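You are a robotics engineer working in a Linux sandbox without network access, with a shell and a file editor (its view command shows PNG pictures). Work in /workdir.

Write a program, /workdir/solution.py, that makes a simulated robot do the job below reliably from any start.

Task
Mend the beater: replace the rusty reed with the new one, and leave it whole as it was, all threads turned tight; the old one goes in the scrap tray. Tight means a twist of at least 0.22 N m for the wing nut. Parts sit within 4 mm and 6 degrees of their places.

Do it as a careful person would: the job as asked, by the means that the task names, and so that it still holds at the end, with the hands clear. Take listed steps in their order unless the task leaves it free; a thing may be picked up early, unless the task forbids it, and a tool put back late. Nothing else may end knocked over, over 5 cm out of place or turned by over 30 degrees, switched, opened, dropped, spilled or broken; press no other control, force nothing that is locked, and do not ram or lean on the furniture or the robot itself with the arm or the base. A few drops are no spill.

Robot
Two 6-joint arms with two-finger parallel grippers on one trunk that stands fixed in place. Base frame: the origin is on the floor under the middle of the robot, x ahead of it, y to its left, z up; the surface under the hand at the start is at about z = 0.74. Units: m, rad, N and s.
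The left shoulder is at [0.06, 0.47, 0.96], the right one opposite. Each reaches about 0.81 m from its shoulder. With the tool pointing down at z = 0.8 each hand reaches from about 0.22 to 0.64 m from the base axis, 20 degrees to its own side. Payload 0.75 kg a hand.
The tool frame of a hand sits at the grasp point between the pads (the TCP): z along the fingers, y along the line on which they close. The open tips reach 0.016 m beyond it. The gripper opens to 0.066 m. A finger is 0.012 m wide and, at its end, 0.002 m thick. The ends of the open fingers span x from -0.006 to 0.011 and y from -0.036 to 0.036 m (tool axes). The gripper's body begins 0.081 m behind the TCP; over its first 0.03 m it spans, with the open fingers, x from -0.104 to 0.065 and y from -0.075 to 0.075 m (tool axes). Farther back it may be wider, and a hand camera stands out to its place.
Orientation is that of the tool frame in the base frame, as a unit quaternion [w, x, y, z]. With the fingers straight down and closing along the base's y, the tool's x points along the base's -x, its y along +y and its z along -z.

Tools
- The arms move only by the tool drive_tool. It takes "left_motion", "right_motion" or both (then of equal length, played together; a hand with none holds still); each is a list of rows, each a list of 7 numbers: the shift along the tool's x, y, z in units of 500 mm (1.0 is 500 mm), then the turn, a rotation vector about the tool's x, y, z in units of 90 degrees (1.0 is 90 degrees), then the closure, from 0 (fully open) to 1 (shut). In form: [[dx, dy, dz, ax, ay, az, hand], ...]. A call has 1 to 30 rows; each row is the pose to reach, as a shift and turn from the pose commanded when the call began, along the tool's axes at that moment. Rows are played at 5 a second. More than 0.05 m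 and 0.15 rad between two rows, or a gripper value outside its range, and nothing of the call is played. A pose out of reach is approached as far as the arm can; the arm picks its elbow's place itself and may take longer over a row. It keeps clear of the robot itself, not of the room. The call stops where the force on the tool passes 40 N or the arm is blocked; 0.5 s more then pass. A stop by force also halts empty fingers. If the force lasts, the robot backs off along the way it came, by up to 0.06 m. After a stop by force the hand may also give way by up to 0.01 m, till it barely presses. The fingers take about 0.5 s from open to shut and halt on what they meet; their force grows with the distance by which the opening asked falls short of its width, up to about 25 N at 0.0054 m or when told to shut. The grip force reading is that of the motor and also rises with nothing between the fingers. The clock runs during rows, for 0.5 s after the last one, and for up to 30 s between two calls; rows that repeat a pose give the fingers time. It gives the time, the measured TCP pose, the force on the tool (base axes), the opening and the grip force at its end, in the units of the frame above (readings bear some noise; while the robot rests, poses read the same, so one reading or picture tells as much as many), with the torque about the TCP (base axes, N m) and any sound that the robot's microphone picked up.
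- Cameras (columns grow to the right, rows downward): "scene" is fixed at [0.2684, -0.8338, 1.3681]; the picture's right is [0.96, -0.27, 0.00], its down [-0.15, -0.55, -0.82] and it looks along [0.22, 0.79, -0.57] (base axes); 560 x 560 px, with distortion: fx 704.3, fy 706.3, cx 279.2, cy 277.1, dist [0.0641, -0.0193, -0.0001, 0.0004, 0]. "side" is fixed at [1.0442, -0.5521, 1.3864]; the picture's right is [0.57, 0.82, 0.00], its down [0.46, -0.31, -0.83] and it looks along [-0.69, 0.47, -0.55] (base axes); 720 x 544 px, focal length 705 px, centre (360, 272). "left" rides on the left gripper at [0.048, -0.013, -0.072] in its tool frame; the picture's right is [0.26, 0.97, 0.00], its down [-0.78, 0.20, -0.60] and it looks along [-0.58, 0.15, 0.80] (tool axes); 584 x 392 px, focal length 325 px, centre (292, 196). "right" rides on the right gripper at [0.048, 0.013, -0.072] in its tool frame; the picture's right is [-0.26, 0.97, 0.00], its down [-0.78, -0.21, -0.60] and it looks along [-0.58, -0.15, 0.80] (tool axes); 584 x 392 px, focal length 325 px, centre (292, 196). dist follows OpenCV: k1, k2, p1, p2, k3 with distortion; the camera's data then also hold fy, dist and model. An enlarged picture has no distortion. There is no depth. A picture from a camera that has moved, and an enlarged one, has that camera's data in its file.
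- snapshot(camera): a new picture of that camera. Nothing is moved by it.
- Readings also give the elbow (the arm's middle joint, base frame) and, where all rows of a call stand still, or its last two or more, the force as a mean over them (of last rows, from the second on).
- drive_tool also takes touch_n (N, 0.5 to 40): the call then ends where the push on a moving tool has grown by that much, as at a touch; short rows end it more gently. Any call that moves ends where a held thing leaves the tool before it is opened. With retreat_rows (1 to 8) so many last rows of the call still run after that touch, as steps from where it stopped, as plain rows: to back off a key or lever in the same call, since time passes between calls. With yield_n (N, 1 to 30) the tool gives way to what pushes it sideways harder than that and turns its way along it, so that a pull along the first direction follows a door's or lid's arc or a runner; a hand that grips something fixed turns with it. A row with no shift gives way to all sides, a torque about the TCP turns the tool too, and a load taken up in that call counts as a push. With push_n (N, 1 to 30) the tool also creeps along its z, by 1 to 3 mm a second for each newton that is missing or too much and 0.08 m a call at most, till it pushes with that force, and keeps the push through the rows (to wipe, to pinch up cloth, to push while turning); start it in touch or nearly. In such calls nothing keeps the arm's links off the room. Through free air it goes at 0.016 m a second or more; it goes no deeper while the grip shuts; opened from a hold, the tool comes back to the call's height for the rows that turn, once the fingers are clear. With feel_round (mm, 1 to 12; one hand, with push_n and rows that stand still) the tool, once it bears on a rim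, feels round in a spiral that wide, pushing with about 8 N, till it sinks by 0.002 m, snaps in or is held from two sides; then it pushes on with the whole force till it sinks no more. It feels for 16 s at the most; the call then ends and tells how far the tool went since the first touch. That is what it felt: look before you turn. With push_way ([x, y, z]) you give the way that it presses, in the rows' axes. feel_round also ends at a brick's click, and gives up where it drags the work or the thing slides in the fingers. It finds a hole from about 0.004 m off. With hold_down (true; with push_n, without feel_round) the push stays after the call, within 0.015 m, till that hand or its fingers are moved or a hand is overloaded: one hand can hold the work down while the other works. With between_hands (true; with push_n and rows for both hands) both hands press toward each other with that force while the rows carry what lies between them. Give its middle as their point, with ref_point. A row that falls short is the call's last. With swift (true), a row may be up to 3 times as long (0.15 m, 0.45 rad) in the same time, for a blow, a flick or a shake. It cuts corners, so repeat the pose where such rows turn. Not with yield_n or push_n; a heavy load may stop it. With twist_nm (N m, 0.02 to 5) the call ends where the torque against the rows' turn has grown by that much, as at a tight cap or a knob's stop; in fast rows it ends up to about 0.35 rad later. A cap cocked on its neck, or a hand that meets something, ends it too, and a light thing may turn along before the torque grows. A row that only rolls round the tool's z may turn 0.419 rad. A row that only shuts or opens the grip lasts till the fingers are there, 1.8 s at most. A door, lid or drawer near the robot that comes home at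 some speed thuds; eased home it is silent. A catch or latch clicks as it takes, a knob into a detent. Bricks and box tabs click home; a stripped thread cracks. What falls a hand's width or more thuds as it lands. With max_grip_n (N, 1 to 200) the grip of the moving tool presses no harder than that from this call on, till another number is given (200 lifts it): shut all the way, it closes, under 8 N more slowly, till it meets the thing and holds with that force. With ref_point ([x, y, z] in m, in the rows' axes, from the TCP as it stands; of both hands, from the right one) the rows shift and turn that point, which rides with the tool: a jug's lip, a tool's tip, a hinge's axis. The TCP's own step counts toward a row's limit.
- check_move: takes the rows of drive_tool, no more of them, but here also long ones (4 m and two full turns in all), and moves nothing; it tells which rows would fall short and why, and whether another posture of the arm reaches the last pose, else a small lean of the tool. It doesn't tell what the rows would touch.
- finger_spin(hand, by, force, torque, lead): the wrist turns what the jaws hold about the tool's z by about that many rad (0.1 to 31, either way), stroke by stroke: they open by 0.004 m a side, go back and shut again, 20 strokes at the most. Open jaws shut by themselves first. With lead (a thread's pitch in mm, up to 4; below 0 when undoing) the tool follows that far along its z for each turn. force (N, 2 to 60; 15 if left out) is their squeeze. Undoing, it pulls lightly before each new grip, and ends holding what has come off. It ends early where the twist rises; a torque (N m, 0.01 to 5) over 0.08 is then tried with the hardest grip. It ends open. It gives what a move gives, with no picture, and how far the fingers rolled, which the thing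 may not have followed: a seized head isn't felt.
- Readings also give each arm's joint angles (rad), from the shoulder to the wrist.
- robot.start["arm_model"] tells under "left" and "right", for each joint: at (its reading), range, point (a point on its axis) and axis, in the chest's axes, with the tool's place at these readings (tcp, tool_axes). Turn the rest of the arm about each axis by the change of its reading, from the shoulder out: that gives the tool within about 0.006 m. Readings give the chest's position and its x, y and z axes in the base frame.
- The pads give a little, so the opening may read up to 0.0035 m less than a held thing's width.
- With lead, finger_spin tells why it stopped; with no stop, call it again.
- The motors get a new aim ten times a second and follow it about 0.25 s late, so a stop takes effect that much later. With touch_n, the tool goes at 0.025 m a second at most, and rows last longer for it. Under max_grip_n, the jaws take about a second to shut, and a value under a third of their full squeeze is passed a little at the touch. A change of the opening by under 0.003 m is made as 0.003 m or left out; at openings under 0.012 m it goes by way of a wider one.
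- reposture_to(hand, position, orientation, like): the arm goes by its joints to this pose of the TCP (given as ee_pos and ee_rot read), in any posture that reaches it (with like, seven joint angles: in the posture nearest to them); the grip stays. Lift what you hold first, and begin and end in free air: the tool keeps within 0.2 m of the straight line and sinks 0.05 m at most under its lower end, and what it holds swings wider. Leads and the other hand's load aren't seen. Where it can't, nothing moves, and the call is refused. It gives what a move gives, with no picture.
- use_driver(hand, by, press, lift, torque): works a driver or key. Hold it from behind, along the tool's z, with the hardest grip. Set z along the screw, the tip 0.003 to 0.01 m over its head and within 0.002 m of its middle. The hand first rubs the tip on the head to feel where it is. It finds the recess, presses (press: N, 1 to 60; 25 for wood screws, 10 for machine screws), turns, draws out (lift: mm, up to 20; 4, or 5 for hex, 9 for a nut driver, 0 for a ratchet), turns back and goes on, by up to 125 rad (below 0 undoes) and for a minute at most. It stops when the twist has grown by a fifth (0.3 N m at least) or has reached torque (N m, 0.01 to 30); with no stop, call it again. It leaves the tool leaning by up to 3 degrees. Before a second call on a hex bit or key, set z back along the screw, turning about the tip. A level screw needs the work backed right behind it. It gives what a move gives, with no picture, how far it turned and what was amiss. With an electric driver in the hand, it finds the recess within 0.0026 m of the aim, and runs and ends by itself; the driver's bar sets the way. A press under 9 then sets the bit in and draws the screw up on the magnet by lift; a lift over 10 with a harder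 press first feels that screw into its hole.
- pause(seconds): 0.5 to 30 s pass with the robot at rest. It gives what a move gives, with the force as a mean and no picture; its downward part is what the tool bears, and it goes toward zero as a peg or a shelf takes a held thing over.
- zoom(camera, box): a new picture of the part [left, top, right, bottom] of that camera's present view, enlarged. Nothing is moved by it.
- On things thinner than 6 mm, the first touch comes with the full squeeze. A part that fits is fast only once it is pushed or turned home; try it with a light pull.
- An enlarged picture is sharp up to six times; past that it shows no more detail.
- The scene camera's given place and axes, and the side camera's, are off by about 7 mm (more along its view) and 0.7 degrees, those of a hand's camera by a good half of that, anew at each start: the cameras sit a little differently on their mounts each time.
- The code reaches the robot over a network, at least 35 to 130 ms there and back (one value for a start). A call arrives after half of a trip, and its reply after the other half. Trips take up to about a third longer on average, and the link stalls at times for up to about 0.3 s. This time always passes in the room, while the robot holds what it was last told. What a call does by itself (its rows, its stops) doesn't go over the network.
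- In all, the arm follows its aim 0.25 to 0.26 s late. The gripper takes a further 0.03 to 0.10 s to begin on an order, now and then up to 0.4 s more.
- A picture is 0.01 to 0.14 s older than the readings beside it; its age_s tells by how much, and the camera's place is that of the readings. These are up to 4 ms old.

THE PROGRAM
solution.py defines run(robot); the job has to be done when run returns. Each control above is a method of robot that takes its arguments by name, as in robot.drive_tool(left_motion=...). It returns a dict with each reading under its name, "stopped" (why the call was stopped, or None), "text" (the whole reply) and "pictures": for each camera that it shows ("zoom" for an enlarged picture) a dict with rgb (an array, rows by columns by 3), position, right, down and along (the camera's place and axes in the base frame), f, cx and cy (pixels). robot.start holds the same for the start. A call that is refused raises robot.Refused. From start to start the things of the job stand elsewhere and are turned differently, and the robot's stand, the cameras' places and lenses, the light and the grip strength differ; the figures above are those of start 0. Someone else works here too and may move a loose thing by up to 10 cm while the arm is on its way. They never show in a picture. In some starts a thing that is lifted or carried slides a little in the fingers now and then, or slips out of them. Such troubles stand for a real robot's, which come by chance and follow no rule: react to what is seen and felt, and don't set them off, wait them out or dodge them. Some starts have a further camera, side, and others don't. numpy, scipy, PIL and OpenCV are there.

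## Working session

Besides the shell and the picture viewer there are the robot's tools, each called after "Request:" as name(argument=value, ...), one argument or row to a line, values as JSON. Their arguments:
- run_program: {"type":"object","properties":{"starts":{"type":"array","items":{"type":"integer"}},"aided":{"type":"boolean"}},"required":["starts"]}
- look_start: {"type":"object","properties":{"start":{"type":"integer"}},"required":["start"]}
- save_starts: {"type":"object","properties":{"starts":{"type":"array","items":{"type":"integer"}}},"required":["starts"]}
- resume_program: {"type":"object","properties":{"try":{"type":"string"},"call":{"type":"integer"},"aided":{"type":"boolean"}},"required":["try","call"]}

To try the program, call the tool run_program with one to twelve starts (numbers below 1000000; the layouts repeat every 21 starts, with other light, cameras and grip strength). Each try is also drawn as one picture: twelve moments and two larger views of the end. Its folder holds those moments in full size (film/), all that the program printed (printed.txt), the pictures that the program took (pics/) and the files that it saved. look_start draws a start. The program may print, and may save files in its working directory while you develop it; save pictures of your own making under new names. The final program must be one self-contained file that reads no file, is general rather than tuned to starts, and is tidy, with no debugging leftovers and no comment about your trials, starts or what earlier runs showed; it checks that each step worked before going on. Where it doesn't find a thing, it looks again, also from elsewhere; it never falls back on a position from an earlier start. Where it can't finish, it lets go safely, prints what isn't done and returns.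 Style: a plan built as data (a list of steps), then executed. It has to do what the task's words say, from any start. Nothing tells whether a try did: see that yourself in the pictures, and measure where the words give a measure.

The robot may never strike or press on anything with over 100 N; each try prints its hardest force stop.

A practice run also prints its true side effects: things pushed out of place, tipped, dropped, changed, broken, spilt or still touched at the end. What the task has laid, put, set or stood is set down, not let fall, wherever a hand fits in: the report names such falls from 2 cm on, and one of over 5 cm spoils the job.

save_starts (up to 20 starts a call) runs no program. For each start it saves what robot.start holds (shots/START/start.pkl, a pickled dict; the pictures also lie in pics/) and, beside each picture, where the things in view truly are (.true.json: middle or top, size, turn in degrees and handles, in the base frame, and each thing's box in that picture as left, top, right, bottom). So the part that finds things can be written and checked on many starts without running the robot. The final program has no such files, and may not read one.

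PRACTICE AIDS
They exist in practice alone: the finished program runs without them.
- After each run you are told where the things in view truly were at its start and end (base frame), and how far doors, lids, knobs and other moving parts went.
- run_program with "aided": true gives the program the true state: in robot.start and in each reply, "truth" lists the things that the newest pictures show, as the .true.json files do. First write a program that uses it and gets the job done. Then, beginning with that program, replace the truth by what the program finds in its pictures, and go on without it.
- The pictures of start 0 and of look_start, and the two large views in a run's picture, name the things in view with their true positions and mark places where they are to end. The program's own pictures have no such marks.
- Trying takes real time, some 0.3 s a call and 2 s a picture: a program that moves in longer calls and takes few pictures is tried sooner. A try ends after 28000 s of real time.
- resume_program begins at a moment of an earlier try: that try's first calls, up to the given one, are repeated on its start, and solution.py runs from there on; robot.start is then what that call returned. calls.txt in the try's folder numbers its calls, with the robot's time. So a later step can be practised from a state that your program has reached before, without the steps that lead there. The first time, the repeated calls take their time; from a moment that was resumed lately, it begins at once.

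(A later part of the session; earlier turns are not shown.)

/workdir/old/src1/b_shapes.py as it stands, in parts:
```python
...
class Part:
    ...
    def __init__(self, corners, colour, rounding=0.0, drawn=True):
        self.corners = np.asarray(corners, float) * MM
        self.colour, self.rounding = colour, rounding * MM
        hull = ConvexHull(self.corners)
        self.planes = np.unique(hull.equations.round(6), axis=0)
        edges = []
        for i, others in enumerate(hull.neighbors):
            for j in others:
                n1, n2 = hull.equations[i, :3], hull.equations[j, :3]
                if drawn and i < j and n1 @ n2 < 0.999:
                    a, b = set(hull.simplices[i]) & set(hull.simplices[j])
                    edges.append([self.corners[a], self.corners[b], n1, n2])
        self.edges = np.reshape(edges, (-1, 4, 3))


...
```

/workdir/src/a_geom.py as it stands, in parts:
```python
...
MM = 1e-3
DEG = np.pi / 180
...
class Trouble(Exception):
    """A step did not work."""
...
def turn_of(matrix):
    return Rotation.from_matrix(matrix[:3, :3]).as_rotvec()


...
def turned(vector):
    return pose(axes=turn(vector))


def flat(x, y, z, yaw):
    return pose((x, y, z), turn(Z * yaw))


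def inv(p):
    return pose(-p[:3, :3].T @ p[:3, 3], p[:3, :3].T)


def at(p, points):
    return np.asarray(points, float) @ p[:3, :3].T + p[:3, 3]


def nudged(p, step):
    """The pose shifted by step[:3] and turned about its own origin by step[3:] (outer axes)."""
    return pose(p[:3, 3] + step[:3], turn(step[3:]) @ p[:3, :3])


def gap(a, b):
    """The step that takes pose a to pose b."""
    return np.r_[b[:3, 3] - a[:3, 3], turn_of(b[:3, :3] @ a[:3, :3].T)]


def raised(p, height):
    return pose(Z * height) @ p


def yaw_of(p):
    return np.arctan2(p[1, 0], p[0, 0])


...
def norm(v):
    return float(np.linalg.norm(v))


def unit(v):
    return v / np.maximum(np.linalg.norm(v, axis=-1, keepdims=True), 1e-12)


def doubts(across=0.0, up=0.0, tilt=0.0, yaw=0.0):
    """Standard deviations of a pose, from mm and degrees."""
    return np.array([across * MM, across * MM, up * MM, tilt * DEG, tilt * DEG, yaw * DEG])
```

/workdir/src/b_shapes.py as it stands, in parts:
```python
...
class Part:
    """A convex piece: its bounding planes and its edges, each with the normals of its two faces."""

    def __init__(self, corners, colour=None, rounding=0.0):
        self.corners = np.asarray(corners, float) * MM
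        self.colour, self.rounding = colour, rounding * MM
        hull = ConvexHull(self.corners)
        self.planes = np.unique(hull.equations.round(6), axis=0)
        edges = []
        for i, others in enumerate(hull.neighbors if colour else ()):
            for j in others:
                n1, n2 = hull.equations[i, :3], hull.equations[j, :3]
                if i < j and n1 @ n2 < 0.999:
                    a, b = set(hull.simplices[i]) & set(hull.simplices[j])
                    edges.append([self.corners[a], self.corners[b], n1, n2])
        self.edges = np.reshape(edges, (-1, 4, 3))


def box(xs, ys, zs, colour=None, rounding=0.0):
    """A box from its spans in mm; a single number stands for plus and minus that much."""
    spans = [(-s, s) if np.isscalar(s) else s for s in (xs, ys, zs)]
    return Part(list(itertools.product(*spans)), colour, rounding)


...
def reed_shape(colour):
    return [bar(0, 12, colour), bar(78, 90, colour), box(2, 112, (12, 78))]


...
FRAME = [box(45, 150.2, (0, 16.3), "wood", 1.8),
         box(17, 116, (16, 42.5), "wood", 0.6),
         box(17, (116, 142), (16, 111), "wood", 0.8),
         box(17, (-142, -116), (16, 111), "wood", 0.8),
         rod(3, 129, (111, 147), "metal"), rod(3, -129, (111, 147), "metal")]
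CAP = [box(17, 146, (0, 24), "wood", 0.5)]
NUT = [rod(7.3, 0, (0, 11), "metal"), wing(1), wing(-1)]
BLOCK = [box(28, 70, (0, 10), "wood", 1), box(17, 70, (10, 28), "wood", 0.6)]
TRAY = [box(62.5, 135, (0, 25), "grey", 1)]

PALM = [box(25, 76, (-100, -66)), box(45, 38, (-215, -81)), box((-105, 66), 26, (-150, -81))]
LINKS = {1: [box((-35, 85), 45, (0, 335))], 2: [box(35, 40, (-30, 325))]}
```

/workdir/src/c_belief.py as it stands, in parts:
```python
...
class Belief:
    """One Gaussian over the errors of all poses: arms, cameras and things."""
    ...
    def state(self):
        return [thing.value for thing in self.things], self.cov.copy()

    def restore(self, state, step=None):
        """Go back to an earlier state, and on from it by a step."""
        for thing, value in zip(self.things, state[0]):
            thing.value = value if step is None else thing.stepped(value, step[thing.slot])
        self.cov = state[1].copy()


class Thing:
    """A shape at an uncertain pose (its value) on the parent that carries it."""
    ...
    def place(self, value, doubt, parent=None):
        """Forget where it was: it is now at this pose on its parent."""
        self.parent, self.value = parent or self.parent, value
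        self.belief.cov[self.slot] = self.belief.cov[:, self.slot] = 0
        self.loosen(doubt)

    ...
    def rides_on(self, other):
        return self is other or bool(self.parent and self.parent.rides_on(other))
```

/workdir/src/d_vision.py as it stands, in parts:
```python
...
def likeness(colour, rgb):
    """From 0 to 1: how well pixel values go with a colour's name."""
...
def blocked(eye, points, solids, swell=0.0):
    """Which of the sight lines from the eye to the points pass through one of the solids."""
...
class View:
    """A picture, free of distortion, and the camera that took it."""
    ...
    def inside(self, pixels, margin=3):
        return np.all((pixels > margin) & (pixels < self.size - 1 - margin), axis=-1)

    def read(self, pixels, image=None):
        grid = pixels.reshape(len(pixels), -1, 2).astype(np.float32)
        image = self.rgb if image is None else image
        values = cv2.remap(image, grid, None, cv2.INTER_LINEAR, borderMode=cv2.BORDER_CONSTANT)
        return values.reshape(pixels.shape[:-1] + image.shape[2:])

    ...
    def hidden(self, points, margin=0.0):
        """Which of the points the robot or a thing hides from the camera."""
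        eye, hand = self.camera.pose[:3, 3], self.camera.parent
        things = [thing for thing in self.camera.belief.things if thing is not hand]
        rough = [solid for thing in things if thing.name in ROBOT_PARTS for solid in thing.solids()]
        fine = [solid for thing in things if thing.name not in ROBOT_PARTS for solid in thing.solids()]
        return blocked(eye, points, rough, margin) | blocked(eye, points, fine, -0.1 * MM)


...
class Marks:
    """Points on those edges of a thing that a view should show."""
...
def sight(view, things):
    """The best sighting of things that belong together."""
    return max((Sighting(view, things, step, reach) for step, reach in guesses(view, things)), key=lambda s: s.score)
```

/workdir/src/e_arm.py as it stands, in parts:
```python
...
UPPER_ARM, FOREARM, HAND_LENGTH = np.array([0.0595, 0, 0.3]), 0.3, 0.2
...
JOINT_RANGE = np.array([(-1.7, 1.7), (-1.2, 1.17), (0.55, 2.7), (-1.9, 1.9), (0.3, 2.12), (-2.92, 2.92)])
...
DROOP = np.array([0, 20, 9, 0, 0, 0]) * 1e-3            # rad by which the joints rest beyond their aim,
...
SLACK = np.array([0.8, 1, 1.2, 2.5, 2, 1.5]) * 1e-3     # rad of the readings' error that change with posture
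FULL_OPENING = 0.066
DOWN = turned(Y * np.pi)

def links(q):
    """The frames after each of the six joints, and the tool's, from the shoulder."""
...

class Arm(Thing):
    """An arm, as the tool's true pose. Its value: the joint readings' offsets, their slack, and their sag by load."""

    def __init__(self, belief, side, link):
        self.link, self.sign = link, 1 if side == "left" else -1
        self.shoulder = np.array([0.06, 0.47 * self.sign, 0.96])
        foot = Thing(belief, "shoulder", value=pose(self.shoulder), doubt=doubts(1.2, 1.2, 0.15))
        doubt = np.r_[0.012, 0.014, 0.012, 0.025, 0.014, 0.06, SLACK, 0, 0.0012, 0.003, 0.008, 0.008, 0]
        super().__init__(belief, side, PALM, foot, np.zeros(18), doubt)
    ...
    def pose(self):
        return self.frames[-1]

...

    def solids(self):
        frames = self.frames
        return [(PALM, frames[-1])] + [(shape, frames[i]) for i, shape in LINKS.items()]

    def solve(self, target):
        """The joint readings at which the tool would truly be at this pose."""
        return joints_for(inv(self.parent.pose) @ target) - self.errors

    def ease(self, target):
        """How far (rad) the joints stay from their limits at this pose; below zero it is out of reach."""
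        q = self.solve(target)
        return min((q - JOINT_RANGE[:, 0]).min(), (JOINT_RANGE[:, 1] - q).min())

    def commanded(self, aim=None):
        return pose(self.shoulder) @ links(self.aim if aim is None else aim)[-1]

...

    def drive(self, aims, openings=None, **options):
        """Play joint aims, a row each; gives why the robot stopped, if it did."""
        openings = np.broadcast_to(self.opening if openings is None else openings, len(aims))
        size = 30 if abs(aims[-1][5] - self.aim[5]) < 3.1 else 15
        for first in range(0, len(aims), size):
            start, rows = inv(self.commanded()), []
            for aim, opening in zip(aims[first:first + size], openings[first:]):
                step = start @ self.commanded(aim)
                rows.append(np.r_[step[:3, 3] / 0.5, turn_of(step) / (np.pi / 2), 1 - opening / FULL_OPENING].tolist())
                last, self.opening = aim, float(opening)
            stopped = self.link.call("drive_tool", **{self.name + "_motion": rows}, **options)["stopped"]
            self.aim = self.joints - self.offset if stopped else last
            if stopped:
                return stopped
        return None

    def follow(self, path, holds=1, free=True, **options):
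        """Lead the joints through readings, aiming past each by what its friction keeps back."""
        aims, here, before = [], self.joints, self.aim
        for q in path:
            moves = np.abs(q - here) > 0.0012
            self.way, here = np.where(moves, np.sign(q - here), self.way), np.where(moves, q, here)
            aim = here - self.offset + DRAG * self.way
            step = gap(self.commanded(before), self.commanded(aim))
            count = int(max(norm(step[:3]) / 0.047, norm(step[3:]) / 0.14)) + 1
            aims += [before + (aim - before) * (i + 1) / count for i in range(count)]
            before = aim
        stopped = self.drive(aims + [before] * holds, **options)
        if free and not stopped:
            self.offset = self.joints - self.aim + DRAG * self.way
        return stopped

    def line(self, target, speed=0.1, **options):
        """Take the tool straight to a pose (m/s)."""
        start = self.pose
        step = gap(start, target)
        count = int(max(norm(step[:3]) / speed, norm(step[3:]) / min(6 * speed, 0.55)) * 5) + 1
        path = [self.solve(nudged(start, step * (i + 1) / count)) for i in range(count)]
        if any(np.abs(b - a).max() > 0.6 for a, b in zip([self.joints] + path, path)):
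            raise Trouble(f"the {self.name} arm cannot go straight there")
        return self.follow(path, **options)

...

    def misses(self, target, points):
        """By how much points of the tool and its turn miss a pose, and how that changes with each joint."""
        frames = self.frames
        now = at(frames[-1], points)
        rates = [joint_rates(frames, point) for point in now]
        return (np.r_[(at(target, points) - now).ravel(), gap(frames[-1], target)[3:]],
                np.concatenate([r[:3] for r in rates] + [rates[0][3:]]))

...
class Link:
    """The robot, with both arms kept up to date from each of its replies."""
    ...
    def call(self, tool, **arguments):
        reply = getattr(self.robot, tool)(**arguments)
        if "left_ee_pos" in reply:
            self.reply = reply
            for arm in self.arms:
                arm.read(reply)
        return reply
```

View /tmp/m.png

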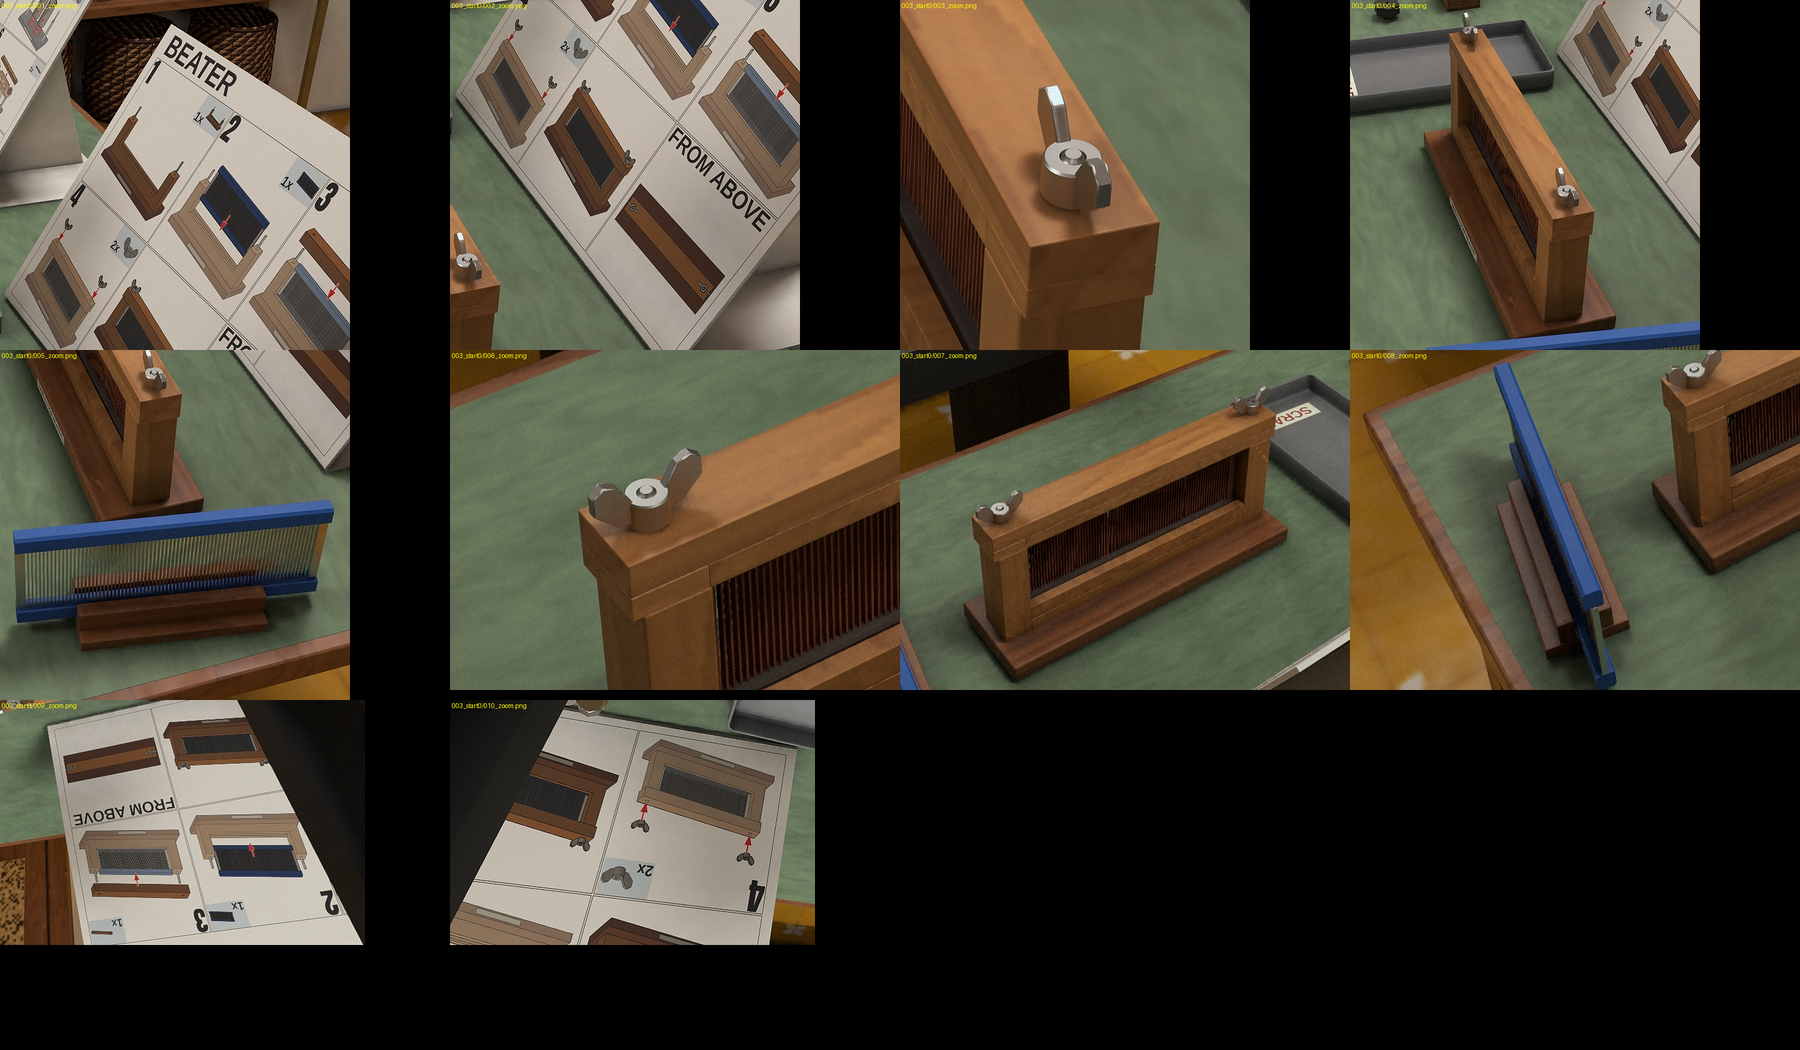

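```bash
cd /workdir; cp -r src old/src2; python - <<'E'
import re
def sub(f,a,b):
    s=open(f).read(); assert a in s,(f,a); open(f,'w').write(s.replace(a,b,1))
f='src/b_shapes.py'
sub(f,'''        for i, others in enumerate(hull.neighbors if colour else ()):''','''        for i, others in enumerate(hull.neighbors):''')
sub(f,'''        self.edges = np.reshape(edges, (-1, 4, 3))
''','''        self.edges = np.reshape(edges if colour else [], (-1, 4, 3))
        dots = np.concatenate([np.linspace(a, b, min(int(norm(b - a) / 0.018), 20) + 2) for a, b, _, _ in edges])
        self.dots = dots[np.unique((dots / 0.004).round(), axis=0, return_index=True)[1]]
''')
sub(f,'''    """A convex piece: its bounding planes and its edges, each with the normals of its two faces."""''',
'''    """A convex piece: its planes, dots along its edges and, if it has a colour to be known by, those edges."""''')
sub(f,'''def box(xs,''','''class Solids:
    """Shapes at their poses, gathered to measure the room round them."""

    def __init__(self, solids):
        parts = [(part, where, back) for shape, where in solids for back in [inv(where)] for part in shape]
        self.planes = np.concatenate([part.planes @ back for part, _, back in parts])
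        self.firsts = np.cumsum([0] + [len(part.planes) for part, _, _ in parts[:-1]])
        self.dots = np.concatenate([at(where, part.dots) for part, where, _ in parts])

    def distance(self, points):
        heights = self.planes[:, :3] @ points.T + self.planes[:, 3:]
        return np.maximum.reduceat(heights, self.firsts).min(initial=0.1)

    def room(self, other):
        """At least so far apart are the two; below zero they overlap."""
        near = np.all((other.dots > self.dots.min(axis=0) - 0.04) & (other.dots < self.dots.max(axis=0) + 0.04), axis=1)
        return min(other.distance(self.dots), self.distance(other.dots[near]))


def box(xs,''')
sub(f,'''PALM = [box(25, 76, (-100, -66)), box(45, 38, (-215, -81)), box((-105, 66), 26, (-150, -81))]
LINKS = {1: [box((-35, 85), 45, (0, 335))], 2: [box(35, 40, (-30, 325))]}''','''PALM = [box(25, 76, (-100, -72)), box(45, 38, (-215, -81)), box((-105, 66), 26, (-150, -81)),
        box((30, 68), 34, (-100, -62))]
LINKS = {1: [box((-35, 85), 45, (0, 335))], 2: [box(35, 40, (-30, 325))]}

# Room that the arms leave alone, from the table's top: the table and the robot's own stand, and,
# from where the beater is found, the leaflets that lean back behind it and the other work beyond the tray.
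FURNITURE = [box((100, 1200), 1000, (-100, 0)), box((-250, 175), 620, (0, 97)), box((-250, -70), 70, (0, 800))]
NEIGHBOURS = [Part([(x, y, z) for x, z in ((105, 0), (305, 275), (500, 275), (500, 0)) for y in (-500, 900)]),
              box((-100, 300), (437, 900), (0, 140)), box((-260, 300), (415, 900), (0, 25))]''')
f='src/e_arm.py'
s=open(f).read()
a=s.index('    def drive(self'); b=s.index('    def follow(self')
s=s[:a]+'''    def drive(self, aims, openings=None, **options):
        """Play joint aims, a row each; gives why the robot stopped, if it did."""
        openings = np.broadcast_to(self.opening if openings is None else openings, len(aims))
        for first in range(0, len(aims), 30):
            start, rows, spin = inv(self.commanded()), [], np.zeros(3)
            for aim, opening in zip(aims[first:first + 30], openings[first:]):
                step = start @ self.commanded(aim)
                short = turn_of(step)
                spin = min(short, short - 2 * np.pi * unit(short), key=lambda v: norm(v - spin))
                rows.append(np.r_[step[:3, 3] / 0.5, spin / (np.pi / 2), 1 - opening / FULL_OPENING].tolist())
                last, self.opening = aim, float(opening)
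            stopped = self.link.call("drive_tool", **{self.name + "_motion": rows}, **options)["stopped"]
            self.aim = self.joints - self.offset if stopped else last
            if stopped:
                return stopped
        return None

'''+s[b:]
a=s.index('    def line(self'); b=s.index('    def misses(self')
s=s[:a]+'''    def line(self, *targets, speed=0.1, **options):
        """Take the tool straight through poses (m/s)."""
        path = []
        for start, target in zip((self.pose,) + targets, targets):
            step = gap(start, target)
            count = int(max(norm(step[:3]) / speed, norm(step[3:]) / min(6 * speed, 0.55)) * 5) + 1
            path += [self.solve(nudged(start, step * (i + 1) / count)) for i in range(count)]
        if any(np.abs(b - a).max() > 0.6 or ease_of(b) < -0.15 for a, b in zip([self.joints] + path, path)):
            raise Trouble(f"the {self.name} arm cannot go straight there")
        return self.follow(path, **options)

    def swing(self, route, speed=0.2):
        """Take the joints straight through these readings."""
        path = []
        for start, end in zip([self.joints] + route, route):
            distance = norm(links(end)[-1, :3, 3] - links(start)[-1, :3, 3])
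            count = int(max(distance / speed, np.abs(end - start).max() / 0.6) * 5) + 1
            path += list(np.linspace(start, end, count + 1)[1:])
        self.offset = (self.offset + DROOP) / 2
        return self.follow(path)

    def rolled(self, angle, pace=0.4):
        """Aims that turn the tool about its own axis, by so many rad a row at most."""
        return list(np.linspace(self.aim, self.aim + ROLL * angle, int(abs(angle) / pace) + 2)[1:])

    def grip(self, opening, rows=1, **options):
        return self.drive([self.aim] * rows, opening, **options)

'''+s[b:]
s=s.replace('''        q = self.solve(target)
        return min((q - JOINT_RANGE[:, 0]).min(), (JOINT_RANGE[:, 1] - q).min())
''','''        return ease_of(self.solve(target))

    def hoisted(self, target, height):
        """Joint readings for the tool so far above a pose, drawn in where the arm is too short."""
        target = raised(target, height)
        wrist = at(target, -HAND_LENGTH * Z) - self.shoulder
        excess = max(np.hypot(*wrist[:2]) - np.sqrt(max(WRIST_REACH ** 2 - wrist[2] ** 2, 0.04)), 0)
        return np.clip(self.solve(pose(-excess * unit(wrist * (1, 1, 0))) @ target), *JOINT_RANGE.T)
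''').replace('''        """How far (rad) the joints stay from their limits at this pose; below zero it is out of reach."""
''','')
s=s.replace('''class Arm(Thing):''','''def ease_of(q):
    """How far (rad) the joints stay from their limits; below zero they are beyond them."""
    return min((q - JOINT_RANGE[:, 0]).min(), (JOINT_RANGE[:, 1] - q).min())


class Arm(Thing):''')
s=s.replace('''FULL_OPENING = 0.066
''','''ROLL = np.eye(6)[5]
WRIST_REACH, FULL_OPENING = 0.59, 0.066
FINGER_TIP = np.array([3.6, 0, 15.4]) * MM
''')
s=s.replace('''    def solids(self):
        frames = self.frames
        return [(PALM, frames[-1])] + [(shape, frames[i]) for i, shape in LINKS.items()]
''','''    def solids(self, q=None):
        frames = self.frames if q is None else self.parent.pose @ links(q + self.errors)
        return [(PALM, frames[-1])] + [(shape, frames[i]) for i, shape in LINKS.items()]

    def finger_solids(self, tool, opening):
        return [(thing.shape, tool @ pose(Y * s * opening / 2)) for s, thing in zip((-1, 1), self.fingers)]

    def body(self, q):
        """The arm with its fingers and its load, as they would be at these readings."""
        solids = self.solids(q)
        move = solids[0][1] @ inv(self.pose)
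        riders = [thing for thing in self.belief.things if thing is not self and thing.rides_on(self)]
        return solids + [(shape, move @ where) for thing in riders for shape, where in thing.solids()]
''')
open(f,'w').write(s)
f='src/d_vision.py'
sub(f,'''        eye, hand = self.camera.pose[:3, 3], self.camera.parent
        things = [thing for thing in self.camera.belief.things if thing is not hand]''','''        eye = self.camera.pose[:3, 3]
        things = [thing for thing in self.camera.belief.things if thing is not self.camera.parent]''')
E
cat > src/f_bench.py <<'E'


# ---------------------------------------------------------------- the bench and how it is watched

TABLE_HEIGHT = 0.74
CAP_SEAT, REED_SEAT, BLOCK_SEAT = pose(Z * 0.111), pose(Z * 0.030), pose(Z * 0.010)
STUD_SPAN, STUD_TOP, NUT_SEAT = 0.129, 0.147, 0.135
CELL, MAP_CORNER, MAP_SIZE = 0.005, np.array([0.1, -0.6]), (140, 240)


def corners(things):
    return np.concatenate([at(thing.pose, part.corners) for thing in things for part in thing.shape])


class Mat:
    """A map of where the bare mat has been seen."""

    def __init__(self):
        self.bare = np.zeros(MAP_SIZE, np.uint8)
        self.cells = np.dstack([np.moveaxis(np.indices(MAP_SIZE), 0, 2) * CELL + MAP_CORNER,
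                                np.full(MAP_SIZE, TABLE_HEIGHT)])

    def add(self, view):
        colours = view.read(view.pixels(self.cells), cv2.GaussianBlur(view.rgb, (0, 0), 1.2))
        green = (likeness("mat", colours) > 0.7) & (colours[..., 1] > 35)
        self.bare |= cv2.morphologyEx(green.astype(np.uint8), cv2.MORPH_OPEN, np.ones((3, 3)))

    def add_under(self, thing):
        own = at(inv(thing.pose), self.cells)[..., :2]
        self.bare |= np.all(np.abs(own) < thing.shape[0].corners[:, :2].max(axis=0) + 0.012, axis=2)

    def margins(self, shape, places):
        """How far inside the mat a shape stays at each of these poses."""
        bare = cv2.morphologyEx(self.bare, cv2.MORPH_CLOSE, np.ones((3, 3)))
        depth = cv2.distanceTransform(np.pad(bare, 1), cv2.DIST_L2, 5)[1:-1, 1:-1] * CELL
        dots, places = np.concatenate([part.dots for part in shape]), np.array(places)
        points = dots @ places[:, :2, :3].transpose(0, 2, 1) + places[:, None, :2, 3]
        cells = np.clip(((points - MAP_CORNER) / CELL).round().astype(int), 0, np.array(MAP_SIZE) - 1)
        return depth[cells[..., 0], cells[..., 1]].min(axis=1)


class Bench:
    """The arms, the cameras and the things of the job."""

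    def __init__(self, robot):
        self.belief = belief = Belief()
        self.link, self.mat = Link(robot, belief), Mat()
        self.arms = self.left, self.right = self.link.arms
        picture = robot.start["pictures"]["scene"]
        axes = Rotation.from_matrix(np.c_[picture["right"], picture["down"], picture["along"]]).as_matrix()
        self.scene = Thing(belief, "scene camera", value=pose(picture["position"], axes), doubt=doubts(6, 6, 0.5, 0.5))
        self.lenses = {camera: View(robot.start["pictures"][camera.name.split()[0]], camera)
                       for camera in (self.scene, self.left.camera, self.right.camera)}
        self.table = Thing(belief, "table", value=pose(Z * TABLE_HEIGHT), doubt=doubts(up=1.5))
        self.frame = Thing(belief, "beater", FRAME, self.table)
        self.cap = Thing(belief, "cap", CAP, self.frame, CAP_SEAT, doubts(0.1))
        self.nuts = {name: Thing(belief, name + " nut", NUT, self.frame, pose((0, s * STUD_SPAN, NUT_SEAT)), doubts(yaw=3))
                     for name, s in (("left", 1), ("right", -1))}
        self.old_reed = Thing(belief, "rusty reed", reed_shape("dark"), self.frame, REED_SEAT, doubts(0.3))
        self.block = Thing(belief, "reed block", BLOCK, self.table)
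        self.new_reed = Thing(belief, "new reed", reed_shape("blue"), self.block, BLOCK_SEAT, doubts(0.7, 0.3, 0.3, 0.3))
        self.tray = Thing(belief, "scrap tray", TRAY, self.table)
        for thing in (self.frame, self.block, self.tray):
            self.mark_found(thing, False)

    def mark_found(self, thing, found):
        for other in self.belief.things:
            if other.rides_on(thing):
                other.found = found

    def group(self, thing):
        """What is looked for to tell where a thing is."""
        if thing is self.frame:
            return [thing] + [self.cap] * (self.cap.parent is thing)
        if thing is self.block:
            return [self.new_reed] * (self.new_reed.parent is thing) + [thing]
        return [thing]

    def view(self, camera, points=None):
        """A new picture; with points, enlarged round them as far as that shows more."""
        name, lens = camera.name.split()[0], self.lenses[camera]
        if points is not None:
            pixels = np.clip(lens.pixels(points), 0, lens.size)
            scale = lens.focal[0] / np.linalg.norm(points - camera.pose[:3, 3], axis=1).mean()
            times = min((lens.size / (np.ptp(pixels, axis=0) + 0.03 * scale)).min(), 3000 / scale, 6)
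            if times > 1.25:
                half = lens.size / times / 2
                middle = np.clip((pixels.min(axis=0) + pixels.max(axis=0)) / 2, half, lens.size - half)
                window = [int(v) for v in np.r_[middle - half, middle + half].round()]
                return View(self.link.call("zoom", camera=name, box=window)["pictures"]["zoom"], camera)
        return View(self.link.call("snapshot", camera=name)["pictures"][name], camera)

    def see(self, view, things, need=0.5, least=15):
        """Take in what the view tells of things that belong together; gives whether they showed."""
        if sum(Marks(view, thing).count for thing in things) < least:
            return False
        sighting = sight(view, things)
        good = sighting.count >= least and sighting.share >= need and sighting.surprise < 45
        if good:
            self.belief.restore(sighting.state)
        return good

    def look(self, camera, *things, points=None):
        """Take a picture of things, or of points on them; gives whether all of them showed."""
        view = self.view(camera, corners(things) if points is None else points)
        return all([self.see(view, self.group(thing)) for thing in things])

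    def search(self, view, thing, near, reach):
        """Look for a thing that stands on the table, outward from a pose."""
        before, was_found, best = self.belief.state(), thing.found, None
        self.mark_found(thing, True)
        steps = np.arange(-4, 5) * (0.12 if thing.shape is not NUT else 0.06)
        tries = [(np.hypot(x, y) + 0.1 * abs(yaw), x, y, yaw) for x, y in itertools.product(steps, steps)
                 for yaw in np.array([0, 40, -40, 90]) * DEG if np.hypot(x, y) <= reach and 0.2 < near[0, 3] + x < 0.7]
        for _, x, y, yaw in sorted(tries):
            self.belief.restore(before)
            thing.place(flat(near[0, 3] + x, near[1, 3] + y, 0, yaw_of(near) + yaw),
                        doubts(0.37 * np.diff(steps)[0] / MM, yaw=14), self.table)
            if view.inside(view.pixels(thing.pose[:3, 3]), -40):
                sighting = sight(view, self.group(thing))
                if sighting.share > 0.62 and sighting.count > 40 and (best is None or sighting.score > best.score):
                    best = sighting
                if best and best.share > 0.8:
                    break
        self.belief.restore(best.state if best else before)
        self.mark_found(thing, was_found or best is not None)
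        return best is not None
E
cat > src/g_moves.py <<'E'


# ---------------------------------------------------------------- getting about

PLAIN_SIGHT = np.array([-0.3, 0, 0.954])        # the way, in the tool's axes, in which a hand's camera sees best
HOISTS = sorted(itertools.product((0, 0.04, 0.09, 0.16, 0.24), repeat=2), key=sum)


def hand(place=(0, 0, 0), heading=0.0, lean=0.0):
    """A tool pose with the fingers down, then swung toward where the camera looks."""
    return flat(*place, heading) @ turned(-Y * lean) @ DOWN


class Mover(Bench):
    """Takes the arms about without touching anything, and finds places to look from."""

    def __init__(self, robot):
        super().__init__(robot)
        self.keep_out = [(FURNITURE, self.table.pose)]

    def other(self, arm):
        return self.right if arm is self.left else self.left

    def surroundings(self, *skipped):
        """All solids but those of these things and of what rides on them."""
        things = [thing for thing in self.belief.things if not any(thing.rides_on(skip) for skip in skipped)]
        return [solid for thing in things for solid in thing.solids()] + self.keep_out

    def route(self, arm, target):
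        """Joint readings that lead to a pose with room to spare, the lowest such way; or None."""
        around, end = Solids(self.surroundings(arm)), arm.solve(target)
        ends = [(links(q)[-1, :3, 3], Solids(arm.body(q)).room(around)) for q in (arm.joints, end)]
        if ends[1][1] < -0.002 or ease_of(end) < -0.05:
            return None

        def clear(a, b):
            count = int(max(norm(links(a)[-1, :3, 3] - links(b)[-1, :3, 3]) / 0.02, np.abs(b - a).max() / 0.12)) + 1
            for q in sorted(np.linspace(a, b, count + 1), key=lambda q: norm(q - (a + b) / 2)):
                need = min([0.025] + [room + 0.08 * norm(links(q)[-1, :3, 3] - place) for place, room in ends])
                if Solids(arm.body(q)).room(around) < need - 0.003:
                    return False
            return True

        for detour in ([], [arm.solve(self.rest_pose(arm))]):
            for up, down in HOISTS:
                route = [arm.hoisted(arm.pose, up)] * (up > 0) + detour + [arm.hoisted(target, down)] * (down > 0) + [end]
                if all(clear(a, b) for a, b in zip([arm.joints] + route, route)):
                    return route
        return None

    def travel(self, arm, target):
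        route = self.route(arm, target)
        if route is None and self.rest(self.other(arm)):
            route = self.route(arm, target)
        if route is None:
            raise Trouble(f"the {arm.name} arm finds no free way")
        self.check(arm, arm.swing(route, 0.12 if arm.load else 0.22))

    def check(self, arm, stopped):
        if stopped:
            raise Trouble(f"the {arm.name} arm was stopped: {stopped}")

    @staticmethod
    def rest_pose(arm):
        return hand((0.3, 0.38 * arm.sign, 1.1), -50 * DEG * arm.sign, 8 * DEG)

    def rest(self, arm):
        """Take an empty hand out of the way; gives whether it moved."""
        away = norm(gap(arm.pose, self.rest_pose(arm))[:3]) > 0.05 and not arm.load
        route = away and self.route(arm, self.rest_pose(arm))
        if route:
            self.check(arm, arm.swing(route, 0.25))
        return bool(route)

    def vantage(self, arm, points, heading, lean, distance, also=()):
        """A free tool pose from which the arm's camera sees the points, as near as may be to the one described."""
        around, lens = Solids(self.surroundings(arm) + list(also)), self.lenses[arm.camera]
        screens = self.other(arm).solids()
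        changes = itertools.product((0, 15, -15, 30, -30, 50, -50, 75, -75, 110, -110, 180), (0, -12, 12, -25, 25),
                                    (1, 1.2, 0.85, 1.45, 1.8))
        costs = {change: abs(change[0]) / 60 + abs(change[1]) / 25 + abs(np.log(change[2])) * 2.5 for change in changes}
        best, best_cost = None, np.inf
        for (swerve, tip, scale), cost in sorted(costs.items(), key=lambda item: item[1]):
            axes = hand((0, 0, 0), heading + swerve * DEG, lean + tip * DEG)[:3, :3]
            eye = (points.min(axis=0) + points.max(axis=0)) / 2 - axes @ PLAIN_SIGHT * distance * scale
            tool = pose(eye - axes @ arm.camera.value[:3, 3], axes)
            if cost < best_cost and arm.ease(tool) > 0.03:
                shown = lens.inside(lens.pixels(points, tool @ arm.camera.value))
                shown &= ~blocked(eye, points, screens + arm.finger_solids(tool, arm.width))
                cost += 3 * (1 - shown.mean())
                if cost < best_cost and Solids(arm.body(arm.solve(tool))).room(around) > 0.025:
                    best, best_cost = tool, cost
        return best

    def go_to_look(self, arm, points, heading, lean, distance, also=()):
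        """Take an arm's camera to such a place; gives whether there was one."""
        tool = self.vantage(arm, points, heading, lean, distance, also)
        route = tool is not None and self.route(arm, tool)
        if route:
            self.check(arm, arm.swing(route))
        return bool(route)

    def find(self, thing, near, reach=0.15):
        """Search for a thing round a pose: with the scene camera, then with each hand's from several sides."""
        region = near[:3, 3] + min(reach, 0.15) * np.array([X, -X, Y, -Y])
        for side in (None, 0, -70, 70):
            for arm in sorted(self.arms, key=lambda arm: norm(arm.shoulder - near[:3, 3])):
                if side is None:
                    view = self.view(self.scene, region + Z * 0.05 if reach < 0.2 else None)
                elif not arm.load and self.go_to_look(arm, region, (side - 30 * arm.sign) * DEG, 15 * DEG, 0.36):
                    view = self.view(arm.camera)
                else:
                    continue
                if self.search(view, thing, near, reach):
                    return
                if side is None and not self.rest(arm) and not self.rest(self.other(arm)):
                    break
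        raise Trouble(f"the {thing.name} is not to be found")
E
```

```text
(no output)
```

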